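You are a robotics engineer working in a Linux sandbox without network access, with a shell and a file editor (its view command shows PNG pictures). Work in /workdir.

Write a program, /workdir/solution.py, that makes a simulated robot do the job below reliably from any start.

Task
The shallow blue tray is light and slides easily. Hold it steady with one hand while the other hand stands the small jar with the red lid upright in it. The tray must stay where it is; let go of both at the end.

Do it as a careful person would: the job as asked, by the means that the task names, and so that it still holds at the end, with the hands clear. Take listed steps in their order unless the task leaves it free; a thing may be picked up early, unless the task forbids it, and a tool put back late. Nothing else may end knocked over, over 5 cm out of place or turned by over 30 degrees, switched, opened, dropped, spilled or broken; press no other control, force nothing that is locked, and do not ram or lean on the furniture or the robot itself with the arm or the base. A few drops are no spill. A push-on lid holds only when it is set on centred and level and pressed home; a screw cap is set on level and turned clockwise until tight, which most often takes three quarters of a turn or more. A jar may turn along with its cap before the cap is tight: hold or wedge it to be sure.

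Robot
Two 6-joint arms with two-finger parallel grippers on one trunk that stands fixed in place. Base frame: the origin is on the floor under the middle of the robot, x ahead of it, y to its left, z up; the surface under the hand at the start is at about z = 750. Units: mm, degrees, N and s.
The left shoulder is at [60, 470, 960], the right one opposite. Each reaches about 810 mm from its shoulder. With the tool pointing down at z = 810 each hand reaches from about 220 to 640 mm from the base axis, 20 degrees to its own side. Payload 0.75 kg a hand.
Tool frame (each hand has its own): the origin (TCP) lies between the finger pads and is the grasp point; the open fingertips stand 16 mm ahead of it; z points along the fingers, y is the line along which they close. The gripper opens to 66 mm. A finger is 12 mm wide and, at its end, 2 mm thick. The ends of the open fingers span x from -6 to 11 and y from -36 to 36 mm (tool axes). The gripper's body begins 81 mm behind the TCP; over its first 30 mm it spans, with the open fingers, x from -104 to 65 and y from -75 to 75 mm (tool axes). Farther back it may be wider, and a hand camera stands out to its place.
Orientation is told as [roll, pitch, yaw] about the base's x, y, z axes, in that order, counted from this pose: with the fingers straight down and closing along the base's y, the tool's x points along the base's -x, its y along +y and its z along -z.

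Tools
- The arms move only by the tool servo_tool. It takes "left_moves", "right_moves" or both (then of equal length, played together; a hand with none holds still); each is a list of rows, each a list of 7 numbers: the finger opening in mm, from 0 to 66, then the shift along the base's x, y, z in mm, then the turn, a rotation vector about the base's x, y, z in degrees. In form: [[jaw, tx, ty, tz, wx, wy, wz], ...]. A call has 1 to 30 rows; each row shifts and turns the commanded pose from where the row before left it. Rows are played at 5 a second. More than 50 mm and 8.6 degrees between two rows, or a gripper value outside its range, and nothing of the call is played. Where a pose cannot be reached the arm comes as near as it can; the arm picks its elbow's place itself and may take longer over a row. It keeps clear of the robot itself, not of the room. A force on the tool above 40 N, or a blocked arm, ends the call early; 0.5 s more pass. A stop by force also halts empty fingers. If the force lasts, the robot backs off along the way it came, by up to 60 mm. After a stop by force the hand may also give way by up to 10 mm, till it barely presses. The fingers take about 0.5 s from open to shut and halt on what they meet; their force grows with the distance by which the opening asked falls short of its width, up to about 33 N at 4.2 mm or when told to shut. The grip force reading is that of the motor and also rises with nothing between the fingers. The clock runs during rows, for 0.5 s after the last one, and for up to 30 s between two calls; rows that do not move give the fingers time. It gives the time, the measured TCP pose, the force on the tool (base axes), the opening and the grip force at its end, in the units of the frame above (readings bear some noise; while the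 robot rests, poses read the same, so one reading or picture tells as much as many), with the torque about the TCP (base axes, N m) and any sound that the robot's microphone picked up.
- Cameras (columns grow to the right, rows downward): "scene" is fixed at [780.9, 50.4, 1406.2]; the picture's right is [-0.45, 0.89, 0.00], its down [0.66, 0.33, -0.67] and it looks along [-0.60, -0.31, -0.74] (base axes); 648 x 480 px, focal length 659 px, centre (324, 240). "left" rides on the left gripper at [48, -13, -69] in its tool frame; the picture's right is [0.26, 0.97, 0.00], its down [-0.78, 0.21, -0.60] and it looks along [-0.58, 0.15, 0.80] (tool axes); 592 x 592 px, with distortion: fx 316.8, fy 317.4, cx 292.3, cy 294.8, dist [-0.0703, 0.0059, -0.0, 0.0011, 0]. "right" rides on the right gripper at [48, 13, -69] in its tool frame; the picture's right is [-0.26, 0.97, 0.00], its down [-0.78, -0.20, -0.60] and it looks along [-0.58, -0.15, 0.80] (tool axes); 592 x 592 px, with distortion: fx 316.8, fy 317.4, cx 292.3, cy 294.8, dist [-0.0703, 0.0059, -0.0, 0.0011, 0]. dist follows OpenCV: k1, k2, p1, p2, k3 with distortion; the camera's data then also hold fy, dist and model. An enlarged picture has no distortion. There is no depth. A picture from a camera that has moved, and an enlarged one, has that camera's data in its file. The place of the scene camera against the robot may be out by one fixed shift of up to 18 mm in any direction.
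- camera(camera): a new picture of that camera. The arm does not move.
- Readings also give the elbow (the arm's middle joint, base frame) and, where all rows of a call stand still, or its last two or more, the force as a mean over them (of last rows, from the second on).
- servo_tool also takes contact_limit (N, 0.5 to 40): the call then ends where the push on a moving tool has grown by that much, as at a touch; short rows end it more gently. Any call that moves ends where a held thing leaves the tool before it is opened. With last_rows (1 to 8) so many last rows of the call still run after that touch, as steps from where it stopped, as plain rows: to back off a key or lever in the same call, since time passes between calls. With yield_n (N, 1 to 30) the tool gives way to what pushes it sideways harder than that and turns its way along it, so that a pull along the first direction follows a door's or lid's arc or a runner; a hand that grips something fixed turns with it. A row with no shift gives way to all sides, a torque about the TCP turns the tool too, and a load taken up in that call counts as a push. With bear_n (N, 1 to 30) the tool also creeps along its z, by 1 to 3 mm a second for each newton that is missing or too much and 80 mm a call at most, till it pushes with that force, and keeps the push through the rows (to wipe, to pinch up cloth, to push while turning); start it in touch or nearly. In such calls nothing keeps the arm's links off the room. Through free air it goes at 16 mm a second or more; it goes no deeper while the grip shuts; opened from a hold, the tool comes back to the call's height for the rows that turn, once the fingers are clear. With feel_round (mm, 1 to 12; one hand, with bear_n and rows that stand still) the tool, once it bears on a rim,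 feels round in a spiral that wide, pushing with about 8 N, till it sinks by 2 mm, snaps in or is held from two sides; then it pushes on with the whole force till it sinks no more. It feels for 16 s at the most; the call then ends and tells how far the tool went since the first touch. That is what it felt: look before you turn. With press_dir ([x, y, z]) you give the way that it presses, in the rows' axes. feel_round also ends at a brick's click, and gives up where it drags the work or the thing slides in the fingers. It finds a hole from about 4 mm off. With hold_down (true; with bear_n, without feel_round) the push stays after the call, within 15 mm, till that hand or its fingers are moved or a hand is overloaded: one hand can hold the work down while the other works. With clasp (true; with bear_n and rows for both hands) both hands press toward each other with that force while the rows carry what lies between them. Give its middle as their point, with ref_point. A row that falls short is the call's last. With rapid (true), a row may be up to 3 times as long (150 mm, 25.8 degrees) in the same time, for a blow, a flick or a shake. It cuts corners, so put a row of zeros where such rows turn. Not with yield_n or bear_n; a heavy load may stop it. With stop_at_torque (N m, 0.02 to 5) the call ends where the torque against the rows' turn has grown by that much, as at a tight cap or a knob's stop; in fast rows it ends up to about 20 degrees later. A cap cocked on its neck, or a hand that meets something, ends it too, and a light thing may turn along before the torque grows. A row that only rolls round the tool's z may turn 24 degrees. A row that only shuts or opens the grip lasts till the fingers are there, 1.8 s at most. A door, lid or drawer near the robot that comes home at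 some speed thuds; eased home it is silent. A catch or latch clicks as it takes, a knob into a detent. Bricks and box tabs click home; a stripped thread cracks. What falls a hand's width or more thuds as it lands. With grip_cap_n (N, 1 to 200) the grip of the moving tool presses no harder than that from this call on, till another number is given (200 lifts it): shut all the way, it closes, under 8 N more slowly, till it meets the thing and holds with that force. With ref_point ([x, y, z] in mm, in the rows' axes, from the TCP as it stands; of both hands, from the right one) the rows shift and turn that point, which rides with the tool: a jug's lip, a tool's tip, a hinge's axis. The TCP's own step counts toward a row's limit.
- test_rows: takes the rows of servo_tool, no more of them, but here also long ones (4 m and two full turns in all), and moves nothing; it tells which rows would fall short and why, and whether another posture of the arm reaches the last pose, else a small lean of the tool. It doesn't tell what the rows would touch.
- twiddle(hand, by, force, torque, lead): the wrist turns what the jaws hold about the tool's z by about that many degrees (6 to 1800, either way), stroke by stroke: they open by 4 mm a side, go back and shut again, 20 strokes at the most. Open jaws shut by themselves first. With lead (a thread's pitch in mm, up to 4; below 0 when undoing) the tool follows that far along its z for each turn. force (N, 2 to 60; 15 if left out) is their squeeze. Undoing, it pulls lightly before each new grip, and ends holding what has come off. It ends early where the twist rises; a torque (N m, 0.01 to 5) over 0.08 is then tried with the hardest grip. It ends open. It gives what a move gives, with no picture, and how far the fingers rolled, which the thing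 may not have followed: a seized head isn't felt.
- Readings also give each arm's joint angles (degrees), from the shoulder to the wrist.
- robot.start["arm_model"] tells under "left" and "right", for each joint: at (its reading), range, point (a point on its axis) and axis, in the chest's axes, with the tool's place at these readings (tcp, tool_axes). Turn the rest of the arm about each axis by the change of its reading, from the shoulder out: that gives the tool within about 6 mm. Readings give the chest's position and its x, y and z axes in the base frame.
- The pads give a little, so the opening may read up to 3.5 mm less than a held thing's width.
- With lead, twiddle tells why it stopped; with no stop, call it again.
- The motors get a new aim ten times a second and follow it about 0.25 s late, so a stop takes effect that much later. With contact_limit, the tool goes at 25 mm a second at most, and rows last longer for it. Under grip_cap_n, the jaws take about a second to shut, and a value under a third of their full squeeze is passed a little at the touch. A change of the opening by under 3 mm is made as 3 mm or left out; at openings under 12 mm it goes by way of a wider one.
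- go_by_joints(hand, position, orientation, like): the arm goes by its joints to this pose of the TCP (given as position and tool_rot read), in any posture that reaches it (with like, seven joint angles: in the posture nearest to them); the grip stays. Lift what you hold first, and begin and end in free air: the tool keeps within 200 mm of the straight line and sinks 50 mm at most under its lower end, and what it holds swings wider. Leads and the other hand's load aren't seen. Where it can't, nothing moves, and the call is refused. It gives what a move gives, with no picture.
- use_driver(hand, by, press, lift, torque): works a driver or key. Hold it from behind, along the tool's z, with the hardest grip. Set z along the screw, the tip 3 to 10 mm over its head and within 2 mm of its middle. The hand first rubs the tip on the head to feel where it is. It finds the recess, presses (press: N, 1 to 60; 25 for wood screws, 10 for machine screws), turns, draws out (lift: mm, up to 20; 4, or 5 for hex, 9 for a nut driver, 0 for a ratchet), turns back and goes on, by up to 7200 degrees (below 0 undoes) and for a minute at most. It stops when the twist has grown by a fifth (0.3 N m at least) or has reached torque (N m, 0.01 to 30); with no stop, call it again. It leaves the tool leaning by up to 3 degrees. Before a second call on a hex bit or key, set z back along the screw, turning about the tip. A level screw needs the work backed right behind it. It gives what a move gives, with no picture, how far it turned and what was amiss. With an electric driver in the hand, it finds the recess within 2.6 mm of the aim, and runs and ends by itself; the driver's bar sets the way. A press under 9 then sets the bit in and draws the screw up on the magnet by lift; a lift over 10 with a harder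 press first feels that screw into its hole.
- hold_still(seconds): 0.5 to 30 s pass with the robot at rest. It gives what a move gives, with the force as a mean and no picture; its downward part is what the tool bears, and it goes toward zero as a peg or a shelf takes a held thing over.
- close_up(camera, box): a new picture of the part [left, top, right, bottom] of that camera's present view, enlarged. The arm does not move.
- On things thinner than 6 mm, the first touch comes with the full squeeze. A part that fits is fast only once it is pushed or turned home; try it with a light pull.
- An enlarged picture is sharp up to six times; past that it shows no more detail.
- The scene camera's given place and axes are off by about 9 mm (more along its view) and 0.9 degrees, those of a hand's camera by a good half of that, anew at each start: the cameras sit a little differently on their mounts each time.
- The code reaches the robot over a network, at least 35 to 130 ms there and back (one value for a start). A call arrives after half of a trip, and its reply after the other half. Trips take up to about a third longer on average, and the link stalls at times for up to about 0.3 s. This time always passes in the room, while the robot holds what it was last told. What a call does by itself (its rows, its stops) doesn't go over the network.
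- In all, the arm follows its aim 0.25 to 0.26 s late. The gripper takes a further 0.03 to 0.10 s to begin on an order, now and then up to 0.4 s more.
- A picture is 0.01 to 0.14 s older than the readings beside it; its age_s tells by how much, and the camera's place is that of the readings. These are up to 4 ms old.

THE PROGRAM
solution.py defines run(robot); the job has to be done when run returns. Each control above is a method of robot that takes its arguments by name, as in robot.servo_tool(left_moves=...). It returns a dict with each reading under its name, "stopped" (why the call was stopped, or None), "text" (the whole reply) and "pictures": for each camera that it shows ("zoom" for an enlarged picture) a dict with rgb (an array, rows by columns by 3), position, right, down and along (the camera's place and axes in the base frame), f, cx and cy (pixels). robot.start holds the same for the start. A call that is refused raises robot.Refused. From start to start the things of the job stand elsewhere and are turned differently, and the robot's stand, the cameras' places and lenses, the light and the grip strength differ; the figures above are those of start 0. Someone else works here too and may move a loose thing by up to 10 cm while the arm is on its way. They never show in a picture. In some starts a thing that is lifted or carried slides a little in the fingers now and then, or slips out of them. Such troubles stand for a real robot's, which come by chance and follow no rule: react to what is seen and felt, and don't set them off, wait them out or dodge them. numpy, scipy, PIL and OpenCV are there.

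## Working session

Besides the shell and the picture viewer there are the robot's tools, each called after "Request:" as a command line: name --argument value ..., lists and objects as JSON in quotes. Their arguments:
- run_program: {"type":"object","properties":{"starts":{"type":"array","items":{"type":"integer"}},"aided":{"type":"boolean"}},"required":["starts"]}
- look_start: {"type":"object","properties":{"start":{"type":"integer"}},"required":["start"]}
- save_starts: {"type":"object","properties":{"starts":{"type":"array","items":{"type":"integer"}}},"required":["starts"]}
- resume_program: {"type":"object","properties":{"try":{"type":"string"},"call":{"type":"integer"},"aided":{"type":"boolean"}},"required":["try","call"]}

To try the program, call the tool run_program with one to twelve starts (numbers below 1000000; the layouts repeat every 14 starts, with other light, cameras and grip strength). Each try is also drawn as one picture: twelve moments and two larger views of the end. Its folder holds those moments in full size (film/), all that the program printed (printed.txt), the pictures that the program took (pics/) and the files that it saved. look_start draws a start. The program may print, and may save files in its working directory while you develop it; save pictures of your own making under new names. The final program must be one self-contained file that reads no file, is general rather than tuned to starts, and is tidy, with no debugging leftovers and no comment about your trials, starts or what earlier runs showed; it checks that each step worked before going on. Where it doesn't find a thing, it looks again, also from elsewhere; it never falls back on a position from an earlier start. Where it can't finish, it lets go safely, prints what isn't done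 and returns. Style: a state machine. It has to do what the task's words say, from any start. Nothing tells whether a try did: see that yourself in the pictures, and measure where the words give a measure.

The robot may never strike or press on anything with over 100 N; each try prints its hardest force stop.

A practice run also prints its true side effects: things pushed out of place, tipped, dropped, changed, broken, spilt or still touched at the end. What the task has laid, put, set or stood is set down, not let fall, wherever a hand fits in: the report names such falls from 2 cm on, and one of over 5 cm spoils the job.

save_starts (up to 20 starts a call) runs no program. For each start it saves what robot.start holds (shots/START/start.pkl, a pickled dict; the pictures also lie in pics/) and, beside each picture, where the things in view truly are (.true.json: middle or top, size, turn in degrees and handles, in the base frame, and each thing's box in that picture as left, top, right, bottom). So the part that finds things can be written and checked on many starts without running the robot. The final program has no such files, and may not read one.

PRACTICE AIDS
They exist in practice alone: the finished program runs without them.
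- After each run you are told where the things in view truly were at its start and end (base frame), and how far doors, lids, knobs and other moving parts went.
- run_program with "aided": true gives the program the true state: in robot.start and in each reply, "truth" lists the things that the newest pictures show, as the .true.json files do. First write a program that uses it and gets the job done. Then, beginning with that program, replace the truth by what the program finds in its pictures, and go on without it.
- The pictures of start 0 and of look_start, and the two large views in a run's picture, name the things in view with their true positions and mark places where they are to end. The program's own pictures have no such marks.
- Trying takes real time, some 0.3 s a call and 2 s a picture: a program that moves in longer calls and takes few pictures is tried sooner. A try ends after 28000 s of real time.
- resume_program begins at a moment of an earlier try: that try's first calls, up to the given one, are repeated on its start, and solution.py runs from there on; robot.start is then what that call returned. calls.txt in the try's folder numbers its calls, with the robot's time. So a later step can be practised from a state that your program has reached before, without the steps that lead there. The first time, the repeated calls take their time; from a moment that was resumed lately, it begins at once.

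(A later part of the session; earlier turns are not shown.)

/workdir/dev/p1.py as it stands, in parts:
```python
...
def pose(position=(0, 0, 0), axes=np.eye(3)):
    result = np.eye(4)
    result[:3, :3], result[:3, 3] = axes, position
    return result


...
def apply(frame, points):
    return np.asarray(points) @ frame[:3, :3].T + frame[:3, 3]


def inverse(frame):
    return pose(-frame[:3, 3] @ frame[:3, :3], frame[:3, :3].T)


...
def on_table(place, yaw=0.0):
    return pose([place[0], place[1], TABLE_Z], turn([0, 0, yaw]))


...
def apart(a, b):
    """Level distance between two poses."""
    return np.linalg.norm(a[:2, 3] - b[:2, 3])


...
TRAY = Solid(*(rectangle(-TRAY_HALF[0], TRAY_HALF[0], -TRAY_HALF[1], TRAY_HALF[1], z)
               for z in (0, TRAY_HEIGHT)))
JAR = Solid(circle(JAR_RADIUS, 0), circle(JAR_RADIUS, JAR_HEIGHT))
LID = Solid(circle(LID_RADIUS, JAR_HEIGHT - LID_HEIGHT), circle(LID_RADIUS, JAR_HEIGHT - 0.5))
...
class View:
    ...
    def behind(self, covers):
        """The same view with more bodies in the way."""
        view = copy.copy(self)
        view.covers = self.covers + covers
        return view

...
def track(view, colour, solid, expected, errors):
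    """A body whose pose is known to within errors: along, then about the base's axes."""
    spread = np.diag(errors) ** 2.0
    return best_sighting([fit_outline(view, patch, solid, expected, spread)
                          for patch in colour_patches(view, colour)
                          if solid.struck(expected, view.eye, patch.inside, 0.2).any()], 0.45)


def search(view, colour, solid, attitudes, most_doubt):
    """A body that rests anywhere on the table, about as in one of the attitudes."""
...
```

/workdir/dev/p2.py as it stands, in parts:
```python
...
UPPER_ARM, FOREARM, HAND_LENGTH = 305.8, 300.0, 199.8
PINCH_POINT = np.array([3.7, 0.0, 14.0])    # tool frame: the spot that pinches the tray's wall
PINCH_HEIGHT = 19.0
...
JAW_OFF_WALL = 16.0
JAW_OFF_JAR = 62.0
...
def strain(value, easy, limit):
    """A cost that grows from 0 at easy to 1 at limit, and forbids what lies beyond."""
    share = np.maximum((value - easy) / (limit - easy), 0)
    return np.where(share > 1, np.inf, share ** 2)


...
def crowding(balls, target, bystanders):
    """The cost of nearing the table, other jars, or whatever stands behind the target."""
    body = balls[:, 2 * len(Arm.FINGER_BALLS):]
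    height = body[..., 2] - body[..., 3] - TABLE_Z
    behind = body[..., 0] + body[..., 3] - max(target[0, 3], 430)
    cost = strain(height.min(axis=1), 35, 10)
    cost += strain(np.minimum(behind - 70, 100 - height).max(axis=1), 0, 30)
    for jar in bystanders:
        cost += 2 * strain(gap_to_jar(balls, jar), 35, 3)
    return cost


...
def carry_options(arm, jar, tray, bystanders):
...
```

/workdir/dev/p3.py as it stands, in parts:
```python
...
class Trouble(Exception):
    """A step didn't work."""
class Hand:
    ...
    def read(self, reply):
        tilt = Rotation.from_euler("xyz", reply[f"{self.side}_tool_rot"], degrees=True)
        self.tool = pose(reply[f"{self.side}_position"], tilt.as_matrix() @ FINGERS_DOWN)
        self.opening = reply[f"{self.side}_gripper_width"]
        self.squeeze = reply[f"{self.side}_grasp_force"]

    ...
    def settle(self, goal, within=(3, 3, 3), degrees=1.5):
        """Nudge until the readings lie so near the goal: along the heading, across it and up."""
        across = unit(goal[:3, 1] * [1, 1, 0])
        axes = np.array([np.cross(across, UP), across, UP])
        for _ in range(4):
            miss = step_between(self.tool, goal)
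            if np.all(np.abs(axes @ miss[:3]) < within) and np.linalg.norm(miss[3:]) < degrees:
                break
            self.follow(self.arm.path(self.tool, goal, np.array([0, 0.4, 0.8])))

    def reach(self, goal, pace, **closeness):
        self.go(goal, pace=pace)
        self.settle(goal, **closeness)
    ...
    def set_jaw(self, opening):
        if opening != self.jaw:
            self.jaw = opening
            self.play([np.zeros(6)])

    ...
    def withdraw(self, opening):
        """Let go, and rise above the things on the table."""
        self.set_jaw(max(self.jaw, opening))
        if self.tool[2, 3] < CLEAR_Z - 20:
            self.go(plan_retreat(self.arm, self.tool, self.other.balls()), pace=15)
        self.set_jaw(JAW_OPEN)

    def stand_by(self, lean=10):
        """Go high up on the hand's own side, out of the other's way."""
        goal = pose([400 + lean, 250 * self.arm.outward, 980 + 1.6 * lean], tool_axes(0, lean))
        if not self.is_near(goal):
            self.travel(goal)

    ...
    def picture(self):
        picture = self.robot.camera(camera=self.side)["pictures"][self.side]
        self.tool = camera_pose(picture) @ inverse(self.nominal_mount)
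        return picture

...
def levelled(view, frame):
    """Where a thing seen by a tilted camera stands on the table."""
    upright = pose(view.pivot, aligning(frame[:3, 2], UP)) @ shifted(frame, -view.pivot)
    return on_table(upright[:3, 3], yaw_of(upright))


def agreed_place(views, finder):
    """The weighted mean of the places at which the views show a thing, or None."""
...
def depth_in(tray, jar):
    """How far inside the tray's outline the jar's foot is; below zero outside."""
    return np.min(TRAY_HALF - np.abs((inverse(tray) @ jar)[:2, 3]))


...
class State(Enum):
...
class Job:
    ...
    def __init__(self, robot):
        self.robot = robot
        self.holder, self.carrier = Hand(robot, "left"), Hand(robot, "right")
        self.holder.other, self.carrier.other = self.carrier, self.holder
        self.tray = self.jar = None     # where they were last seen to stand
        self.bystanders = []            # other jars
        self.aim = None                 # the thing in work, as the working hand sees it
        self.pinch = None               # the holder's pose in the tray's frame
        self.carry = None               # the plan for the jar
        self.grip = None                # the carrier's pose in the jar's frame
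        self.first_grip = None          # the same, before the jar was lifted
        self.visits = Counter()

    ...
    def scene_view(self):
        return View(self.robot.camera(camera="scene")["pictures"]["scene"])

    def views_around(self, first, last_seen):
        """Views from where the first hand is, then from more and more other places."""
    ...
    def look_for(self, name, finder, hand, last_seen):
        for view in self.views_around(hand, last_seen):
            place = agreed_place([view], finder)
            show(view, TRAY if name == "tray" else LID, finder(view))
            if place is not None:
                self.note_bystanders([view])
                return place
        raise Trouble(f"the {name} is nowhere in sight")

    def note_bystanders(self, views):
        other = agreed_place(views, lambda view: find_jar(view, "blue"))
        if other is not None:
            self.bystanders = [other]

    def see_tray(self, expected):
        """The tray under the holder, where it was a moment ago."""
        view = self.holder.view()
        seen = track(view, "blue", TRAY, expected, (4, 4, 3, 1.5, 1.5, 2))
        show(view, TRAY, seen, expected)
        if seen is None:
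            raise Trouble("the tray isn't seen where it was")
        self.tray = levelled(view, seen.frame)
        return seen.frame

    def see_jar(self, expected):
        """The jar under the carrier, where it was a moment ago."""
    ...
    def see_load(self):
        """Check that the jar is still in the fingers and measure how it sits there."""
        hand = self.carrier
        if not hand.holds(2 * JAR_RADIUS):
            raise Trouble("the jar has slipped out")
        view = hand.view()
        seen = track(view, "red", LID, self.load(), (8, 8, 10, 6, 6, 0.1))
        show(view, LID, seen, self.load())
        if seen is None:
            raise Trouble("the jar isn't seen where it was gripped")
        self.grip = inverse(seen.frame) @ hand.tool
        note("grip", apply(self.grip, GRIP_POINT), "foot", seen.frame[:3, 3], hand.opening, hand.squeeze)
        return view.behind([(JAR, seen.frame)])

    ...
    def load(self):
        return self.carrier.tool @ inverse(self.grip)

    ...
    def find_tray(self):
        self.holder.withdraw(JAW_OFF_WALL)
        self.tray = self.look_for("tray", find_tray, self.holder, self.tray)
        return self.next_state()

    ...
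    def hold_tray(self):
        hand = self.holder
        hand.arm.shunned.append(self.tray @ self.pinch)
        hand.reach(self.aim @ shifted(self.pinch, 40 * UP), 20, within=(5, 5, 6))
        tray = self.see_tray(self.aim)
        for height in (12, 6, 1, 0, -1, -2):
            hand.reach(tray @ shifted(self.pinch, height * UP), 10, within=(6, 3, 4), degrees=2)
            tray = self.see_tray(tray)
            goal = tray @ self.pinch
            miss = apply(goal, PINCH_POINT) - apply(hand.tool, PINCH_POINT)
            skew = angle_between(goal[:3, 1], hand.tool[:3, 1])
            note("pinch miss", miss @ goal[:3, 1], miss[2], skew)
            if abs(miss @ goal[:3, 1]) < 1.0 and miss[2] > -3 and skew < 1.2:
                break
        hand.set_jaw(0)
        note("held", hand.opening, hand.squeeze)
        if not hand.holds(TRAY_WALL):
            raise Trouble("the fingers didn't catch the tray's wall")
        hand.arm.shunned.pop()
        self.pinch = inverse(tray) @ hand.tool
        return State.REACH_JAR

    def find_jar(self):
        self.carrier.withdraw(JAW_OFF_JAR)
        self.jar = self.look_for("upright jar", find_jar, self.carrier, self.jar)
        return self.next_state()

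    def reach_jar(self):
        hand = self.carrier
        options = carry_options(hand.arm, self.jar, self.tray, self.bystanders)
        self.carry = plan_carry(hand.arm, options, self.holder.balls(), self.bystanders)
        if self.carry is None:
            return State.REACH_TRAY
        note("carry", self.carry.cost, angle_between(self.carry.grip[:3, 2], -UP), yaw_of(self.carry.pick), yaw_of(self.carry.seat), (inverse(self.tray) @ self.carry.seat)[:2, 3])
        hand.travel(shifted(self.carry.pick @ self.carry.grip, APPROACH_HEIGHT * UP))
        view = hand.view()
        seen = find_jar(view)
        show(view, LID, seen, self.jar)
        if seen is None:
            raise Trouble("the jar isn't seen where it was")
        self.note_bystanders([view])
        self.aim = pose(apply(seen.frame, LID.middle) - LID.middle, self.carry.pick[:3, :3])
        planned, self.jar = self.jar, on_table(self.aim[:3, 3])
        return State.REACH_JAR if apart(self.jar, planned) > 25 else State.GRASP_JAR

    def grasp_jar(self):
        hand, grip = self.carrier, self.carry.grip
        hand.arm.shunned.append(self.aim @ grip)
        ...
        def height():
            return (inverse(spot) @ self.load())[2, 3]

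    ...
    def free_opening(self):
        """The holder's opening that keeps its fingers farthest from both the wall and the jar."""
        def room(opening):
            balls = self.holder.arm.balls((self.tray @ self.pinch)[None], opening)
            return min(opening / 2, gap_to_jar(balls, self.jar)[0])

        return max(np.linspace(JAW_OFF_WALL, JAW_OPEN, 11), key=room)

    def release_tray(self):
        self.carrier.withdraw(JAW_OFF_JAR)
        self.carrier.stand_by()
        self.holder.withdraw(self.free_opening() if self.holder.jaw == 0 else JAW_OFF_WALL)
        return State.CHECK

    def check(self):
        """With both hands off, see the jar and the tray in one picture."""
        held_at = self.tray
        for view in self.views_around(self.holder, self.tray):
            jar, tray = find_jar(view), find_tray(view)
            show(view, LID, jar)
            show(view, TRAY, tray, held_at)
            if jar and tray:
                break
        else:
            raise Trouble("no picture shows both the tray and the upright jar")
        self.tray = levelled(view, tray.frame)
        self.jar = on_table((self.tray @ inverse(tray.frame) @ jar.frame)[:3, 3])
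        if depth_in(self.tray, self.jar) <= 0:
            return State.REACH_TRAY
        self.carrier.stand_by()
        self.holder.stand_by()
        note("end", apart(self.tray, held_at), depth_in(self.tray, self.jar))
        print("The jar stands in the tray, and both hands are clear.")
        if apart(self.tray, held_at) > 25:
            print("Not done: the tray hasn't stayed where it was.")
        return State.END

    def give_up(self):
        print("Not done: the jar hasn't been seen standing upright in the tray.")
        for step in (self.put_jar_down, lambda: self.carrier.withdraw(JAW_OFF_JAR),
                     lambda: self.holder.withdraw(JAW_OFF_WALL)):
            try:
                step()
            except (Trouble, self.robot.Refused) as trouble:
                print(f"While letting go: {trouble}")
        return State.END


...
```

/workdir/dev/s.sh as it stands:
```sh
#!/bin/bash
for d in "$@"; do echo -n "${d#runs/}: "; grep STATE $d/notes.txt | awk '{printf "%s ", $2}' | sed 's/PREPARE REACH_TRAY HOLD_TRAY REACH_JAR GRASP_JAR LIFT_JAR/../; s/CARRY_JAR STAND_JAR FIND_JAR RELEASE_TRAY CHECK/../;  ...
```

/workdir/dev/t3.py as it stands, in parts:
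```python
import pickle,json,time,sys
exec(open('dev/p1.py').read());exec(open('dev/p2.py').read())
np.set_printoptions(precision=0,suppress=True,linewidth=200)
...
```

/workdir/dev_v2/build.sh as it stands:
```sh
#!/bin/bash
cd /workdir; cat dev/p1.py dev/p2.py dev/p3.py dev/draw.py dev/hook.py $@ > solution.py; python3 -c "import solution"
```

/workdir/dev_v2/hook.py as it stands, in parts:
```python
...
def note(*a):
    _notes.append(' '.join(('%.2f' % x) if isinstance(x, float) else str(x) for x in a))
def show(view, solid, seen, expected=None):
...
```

View /tmp/a.png

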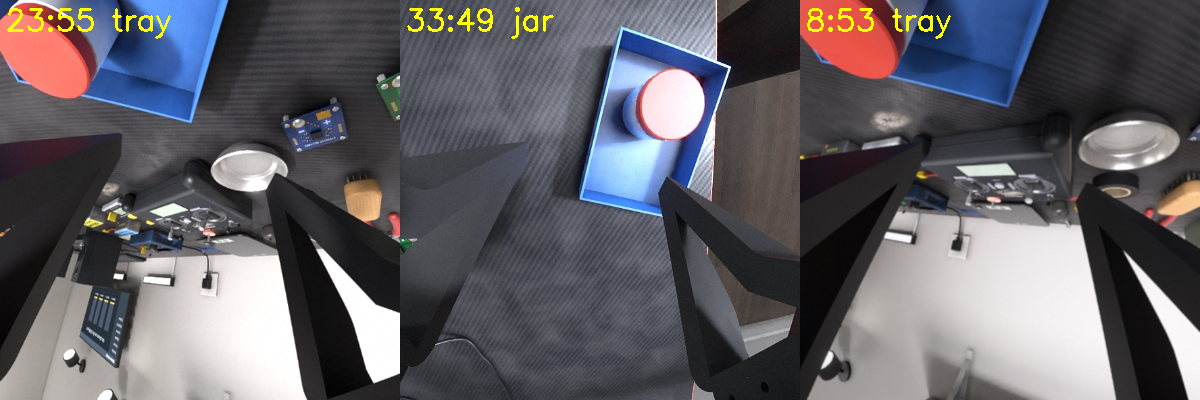

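```bash
cd /workdir; python3 - <<'EOF'
import pickle,glob,re,collections
st,log=pickle.load(open('/workdir/runs/012_start34/log.pkl','rb'))
for i in (11,17): print([l for l in log[i][2]['text'].split('\n') if not l.startswith(('right','chest','time')) and 'force' not in l and 'torque' not in l])
m=st['arm_model']['left']; print(m['range'])
for d in sorted(glob.glob('runs/0*/log.pkl')):
    if int(d[5:8])<6: continue
    st,log=pickle.load(open(d,'rb'))
    c=[(i+1,l) for i,(n,k,r) in enumerate(log) if n=='servo_tool' for l in r['text'].split('\n') if not re.match(r'(left_|right_|chest|time|(left|right) joints allow|stopped)',l)]
    if c: print(d[5:-8],len(c),c[0][0],c[0][1][:200])
EOF
```

```text
['left_position: [328.5, 29.0, 801.3]', 'left_tool_rot: [-0.5, 31.8, 177.6]', 'left_gripper_width: 65.9', 'left_joint angles: [69.6, 38.4, 0.0, 90.1, -42.1, 46.9, -84.5]', 'left_elbow: [140.9, 250.7, 1158.0]', "left hand out of reach, approached as far as the arm can: row 4 (row 4: the arm would meet the robot's body; short by 8.0 mm and 0.0 degrees)", "left joints allow a turn about the tool's z of: [90.0, 0.0]"]
['left_position: [327.6, 29.6, 799.5]', 'left_tool_rot: [-0.7, 31.7, 177.4]', 'left_gripper_width: 65.9', 'left_joint angles: [69.6, 38.5, 0.0, 90.3, -42.1, 46.8, -84.5]', 'left_elbow: [140.9, 250.7, 1158.0]', "left hand out of reach, approached as far as the arm can: row 2 (row 2: the arm would meet the robot's body; short by 7.0 mm and 0.0 degrees)", "left joints allow a turn about the tool's z of: [0.0, 0.0]"]
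[[-175.0, 175.0], [-104.0, 70.0], [0.0, 0.0], [2.0, 178.0], [-175.0, 175.0], [-105.0, 126.0], [-175.0, 175.0]]
008_start21 1 27 right hand out of reach, approached as far as the arm can: row 8 (row 8: the arm can't take that pose from this posture; short by 6.0 mm and 2.0 degrees)
008_start23 11 53 stops so far: 1, the hardest at 40 N
009_start23 2 87 left hand out of reach, approached as far as the arm can: row 5 (row 5: the arm would meet the other arm; short by 15.0 mm and 1.0 degrees)
009_start39 1 49 right hand out of reach, approached as far as the arm can: row 1 (row 1: the arm is stretched; short by 0.0 mm and 3.0 degrees)
012_start34 30 12 left hand out of reach, approached as far as the arm can: row 4 (row 4: the arm would meet the robot's body; short by 8.0 mm and 0.0 degrees)
```

```bash
cd /workdir; cat > solution.py <<'EOF'
import re
def run(robot):
    p=robot.start['left_position']
    for y in (30,200):
      for z in (740,770,790,810,830,850,880,900,920,950):
        rows=[[66,330-p[0],y-p[1],z-p[2],0,0,0]]+[[66,-8,0,0,0,0,0]]*28
        r=robot.test_rows(left_moves=rows)
        m=re.search(r'row (\d+): ([^;]*); short by ([\d.]+)',r['text'])
        print(y,z,m and (330-8*(int(m[1])-1)+float(m[3]),m[2][-25:]), '' if m else r['text'][:200])
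    print(r['text'][:500])
EOF
```

```text
(no output)
```

Request:
run_program --starts '[0]' --aided true

```text
start 0: the program ran to its end; ended at 2 s after 20 calls; force stops 0; side effects: none; picture: runs/013_start0/film.png
truly, at the start (base frame, mm): blue motor tray middle [446.0, -45.0, 767.0], turned 77.0 degrees; M3 parts jar middle [480.0, -223.0, 777.0], turned -90.0 degrees; blue motor tray top [446.0, -45.0, 752.0], turned 77.0 degrees; blue jar lid middle [480.0, -343.0, 802.0], turned -90.0 degrees; M2 parts jar middle [480.0, -343.0, 777.0], turned -90.0 degrees; red jar lid middle [480.0, -223.0, 802.0], turned -90.0 degrees; yellow battery middle [645.0, -350.0, 768.0], turned -90.0 degrees; yellow battery black lead middle [643.0, -451.0, 758.0]; yellow battery red lead middle [651.0, -451.0, 762.0]; battery checker middle [665.0, -250.0, 766.0], turned 0.0 degrees; yellow battery plug middle [649.0, -526.0, 754.0], turned -180.0 degrees; charge lead plug middle [712.0, -286.0, 754.0], turned -180.0 degrees; blue battery middle [735.0, -350.0, 766.0], turned -90.0 degrees; blue battery black lead middle [733.0, -451.0, 758.0]; blue battery red lead middle [741.0, -451.0, 761.0]; charge lead middle [737.0, -231.0, 753.0]
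truly, at the end (base frame, mm): blue motor tray middle [446.0, -45.0, 767.0], turned 77.0 degrees; M3 parts jar middle [480.0, -223.0, 777.0], turned -90.0 degrees; blue motor tray top [446.0, -45.0, 752.0], turned 77.0 degrees; blue jar lid middle [480.0, -343.0, 802.0], turned -90.0 degrees; M2 parts jar middle [480.0, -343.0, 777.0], turned -90.0 degrees; red jar lid middle [480.0, -223.0, 802.0], turned -90.0 degrees; yellow battery middle [645.0, -350.0, 768.0], turned -90.0 degrees; yellow battery black lead middle [643.0, -451.0, 758.0]; yellow battery red lead middle [651.0, -451.0, 762.0]; battery checker middle [665.0, -250.0, 766.0], turned 0.0 degrees; yellow battery plug middle [649.0, -526.0, 754.0], turned -180.0 degrees; charge lead plug middle [712.0, -286.0, 754.0], turned -180.0 degrees; blue battery middle [735.0, -350.0, 766.0], turned -90.0 degrees; blue battery black lead middle [733.0, -451.0, 758.0]; blue battery red lead middle [741.0, -451.0, 761.0]; charge lead middle [737.0, -231.0, 753.0]
30 740 (243.0, "uld meet the robot's body") 
30 770 (207.0, "uld meet the robot's body") 
30 790 (197.0, "uld meet the robot's body") 
30 810 (192.0, "uld meet the robot's body") 
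30 830 (189.0, "uld meet the robot's body") 
30 850 None every row is in reach
30 880 None every row is in reach
30 900 None every row is in reach
30 920 None every row is in reach
30 950 None every row is in reach
200 740 (243.0, "uld meet the robot's body") 
200 770 (207.0, "uld meet the robot's body") 
200 790 (197.0, "uld meet the robot's body") 
200 810 (193.0, "uld meet the robot's body") 
200 830 (189.0, "uld meet the robot's body") 
200 850 None every row is in reach
200 880 None every row is in reach
200 900 None every row is in reach
200 920 None every row is in reach
200 950 None every row is in reach
every row is in reach
```

```bash
cd /workdir; python3 - <<'EOF'
p='dev/p2.py'; s=open(p).read()
s=s.replace('''PINCH_POINT = ''','''BENCH_EDGE = np.array([180.0, 828.0])       # x and z of the stand that bears the arms
PINCH_POINT = ''',1)
s=s.replace('''    """The cost of nearing the table, other jars, or whatever stands behind the target."""''','''    """The cost of nearing the table, the stand, other jars, or the things behind the target."""''')
s=s.replace('''    cost = strain(height.min(axis=1), 35, 10)
''','''    off_bench = (body[..., [0, 2]] - BENCH_EDGE).max(axis=2) - body[..., 3]
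    cost = strain(height.min(axis=1), 35, 10) + strain(off_bench.min(axis=1), 35, 10)
''')
open(p,'w').write(s)

p='dev/p3.py'; s=open(p).read()
s=s.replace('''                break
        hand.set_jaw(0)
        note("held"''','''                break
        if abs(miss @ goal[:3, 1]) > 4 or miss[2] < -8:
            raise Trouble("the fingers don't get round the tray's wall")
        hand.set_jaw(0)
        note("held"''')
s=s.replace('''        for _ in range(4):
            jar = self.see_jar(jar)
            miss = ((jar @ grip)[:3, 3] - hand.tool[:3, 3]) @ jar[:3, :3]
            note("grip miss", miss)
            if np.all(np.abs(miss) < (2.5, 3, 4)):
                break
            hand.settle(jar @ grip, (1.5, 2, 3))
''','''        for allowed in (2.5, 2.5, 3, 4, 6):
            jar = self.see_jar(jar)
            miss = ((jar @ grip)[:3, 3] - hand.tool[:3, 3]) @ jar[:3, :3]
            note("grip miss", miss)
            if np.all(np.abs(miss) < allowed * np.array([1, 1.2, 1.6])):
                break
            hand.settle(jar @ grip, (1.5, 2, 3))
        else:
            raise Trouble("the fingers don't get round the jar")
''')
s=s.replace('''        other = agreed_place(views, lambda view: find_jar(view, "blue"))
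        if other is not None:
            self.bystanders = [other]
''','''        """Keep track of the jar with the blue lid; tell whether it stands somewhere new."""
        other = agreed_place(views, lambda view: find_jar(view, "blue"))
        if other is None:
            return False
        known, self.bystanders = self.bystanders, [other]
        return all(apart(other, jar) > 30 for jar in known)
''')
s=s.replace('''        hand = self.carrier
        options = carry_options(''','''        hand = self.carrier
        self.note_bystanders([self.scene_view(), hand.view()])
        options = carry_options(''')
s=s.replace('''        self.note_bystanders([view])
        self.aim = pose(apply(seen.frame, LID.middle) - LID.middle, self.carry.pick[:3, :3])
        planned, self.jar = self.jar, on_table(self.aim[:3, 3])
        return State.REACH_JAR if apart(self.jar, planned) > 25 else State.GRASP_JAR
''','''        self.aim = pose(apply(seen.frame, LID.middle) - LID.middle, self.carry.pick[:3, :3])
        planned, self.jar = self.jar, on_table(self.aim[:3, 3])
        if self.note_bystanders([self.scene_view(), view]) or apart(self.jar, planned) > 25:
            return State.REACH_JAR
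        return State.GRASP_JAR
''')
s=s.replace('''        self.pinch = inverse(tray) @ hand.tool
        return State.REACH_JAR''','''        self.held_at, self.pinch = tray, inverse(tray) @ hand.tool
        return State.REACH_JAR''')
s=s.replace('''        self.carry = None               # the plan for the jar
''','''        self.held_at = None             # the tray as the holder saw it before gripping it
        self.drift = 0.0                # how far the tray has moved while it was held
        self.carry = None               # the plan for the jar
''')
old=s[s.index('    def release_tray(self):'):s.index('    def give_up(self):')]
new='''    def release_tray(self):
        hand = self.holder
        self.carrier.withdraw(JAW_OFF_JAR)
        self.carrier.stand_by()
        if hand.jaw == 0:
            hand.set_jaw(self.free_opening())
            with suppress(Trouble):
                self.drift += apart(self.see_tray(self.held_at), self.held_at)
            note("drift", self.drift)
        hand.withdraw(JAW_OFF_WALL)
        return State.CHECK

    def check(self):
        """With both hands clear, see the jar and the tray in one picture."""
        self.holder.stand_by()
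        for view in self.views_around(self.holder, self.tray):
            jar, tray = find_jar(view), find_tray(view)
            show(view, LID, jar)
            show(view, TRAY, tray)
            if jar and tray:
                break
        else:
            raise Trouble("no picture shows both the tray and the upright jar")
        self.tray = levelled(view, tray.frame)
        self.jar = on_table((self.tray @ inverse(tray.frame) @ jar.frame)[:3, 3])
        if depth_in(self.tray, self.jar) <= 0:
            return State.REACH_TRAY
        print("The jar stands in the tray, and both hands are clear.")
        if self.drift > 10:
            print(f"Not done: the tray hasn't stayed in place, it moved by {self.drift:.0f} mm.")
        return State.END

'''
s=s.replace(old,new)
s=s.replace('''        view = self.holder.view()
        seen = track(view, "blue", TRAY, expected, (4, 4, 3, 1.5, 1.5, 2))''','''        view = self.holder.view().behind([(JAR, self.jar)])
        seen = track(view, "blue", TRAY, expected, (4, 4, 3, 1.5, 1.5, 2))''')
open(p,'w').write(s)
EOF
dev/build.sh; sed -i 's/echo "none:/echo -n "$(grep ^drift $d\/notes.txt) "; echo "none:/' dev/s.sh;  export OMP_NUM_THREADS=1 OPENBLAS_NUM_THREADS=1; python3 dev/t3.py | sed 's/  */ /g' | awk -F'|' '{print $1 "|" $3}' | sed 's/ d[0-9]* b[ 0-9]* s[ 0-9]* r[ 0-9]*/ /g; s/ret.*\] c/c/'
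```

```text
0 hold [28. 44.] yaw 77 lean-30 | seat [-22. 0.] yaw 117 lean 30 gap [ 38. 45. 47. 169. 189.] c0.4 5.0s
1 hold [28. 44.] yaw 51 lean-30 | seat [-22. -0.] yaw 91 lean 38 gap [ 48. 44. 46. 267. 268.] c0.6 2.1s
2 hold [64. 8.] yaw 97 lean-30 | seat [-22. 0.] yaw 67 lean 30 gap [ 37. 35. 37. 96. 107.] c0.4 2.2s
3 hold [-64. -8.] yaw-107 lean 30 | seat [22. 0.] yaw 33 lean 50 gap [ 39. 34. 35. 123. 106.] c1.1 2.6s
4 hold [64. -8.] yaw 89 lean-30 | seat [-22. 0.] yaw 129 lean 30 gap [ 39. 40. 39. 80. 103.] c0.5 1.9s
5 hold [-28. 44.] yaw 70 lean-20 | seat [22. 0.] yaw 40 lean 50 gap [ 49. 43. 43. 190. 190.] c0.9 1.7s
6 hold [64. -8.] yaw 90 lean-30 | seat [-22. 0.] yaw 130 lean 30 gap [ 39. 40. 39. 110. 131.] c0.4 13.1s
7 hold [-28. -44.] yaw 37 lean-20 | seat [22. 0.] yaw 77 lean 30 gap [ 35. 33. 31. 151. 153.] c1.1 4.5s
8 hold [-64. -8.] yaw -36 lean 38 | seat [22. 0.] yaw 94 lean 45 gap [ 43. 45. 39. 203. 188.] c0.9 1.3s
9 hold [-64. -8.] yaw -60 lean 30 | seat [22. 5.] yaw 60 lean 50 gap [ 53. 45. 33. 129. 133.] c3.5 0.5s
10 hold [-28. 44.] yaw 103 lean-20 | seat [22. 0.] yaw 73 lean 30 gap [ 39. 41. 39. 214. 239.] c0.4 5.6s
11 hold [64. -8.] yaw-134 lean 30 | seat [-22. 10.] yaw 66 lean 50 gap [ 36. 31. 32. 251. 238.] c4.2 0.5s
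12 hold [ 28. -44.] yaw 116 lean-20 | seat [-22. 5.] yaw 66 lean 50 gap [42. 35. 34. 88. 95.] c3.3 0.6s
13 hold [-64. -8.] yaw 121 lean-30 | seat [22. 0.] yaw 81 lean 30 gap [ 39. 41. 41. 161. 172.] c0.5 4.1s
```

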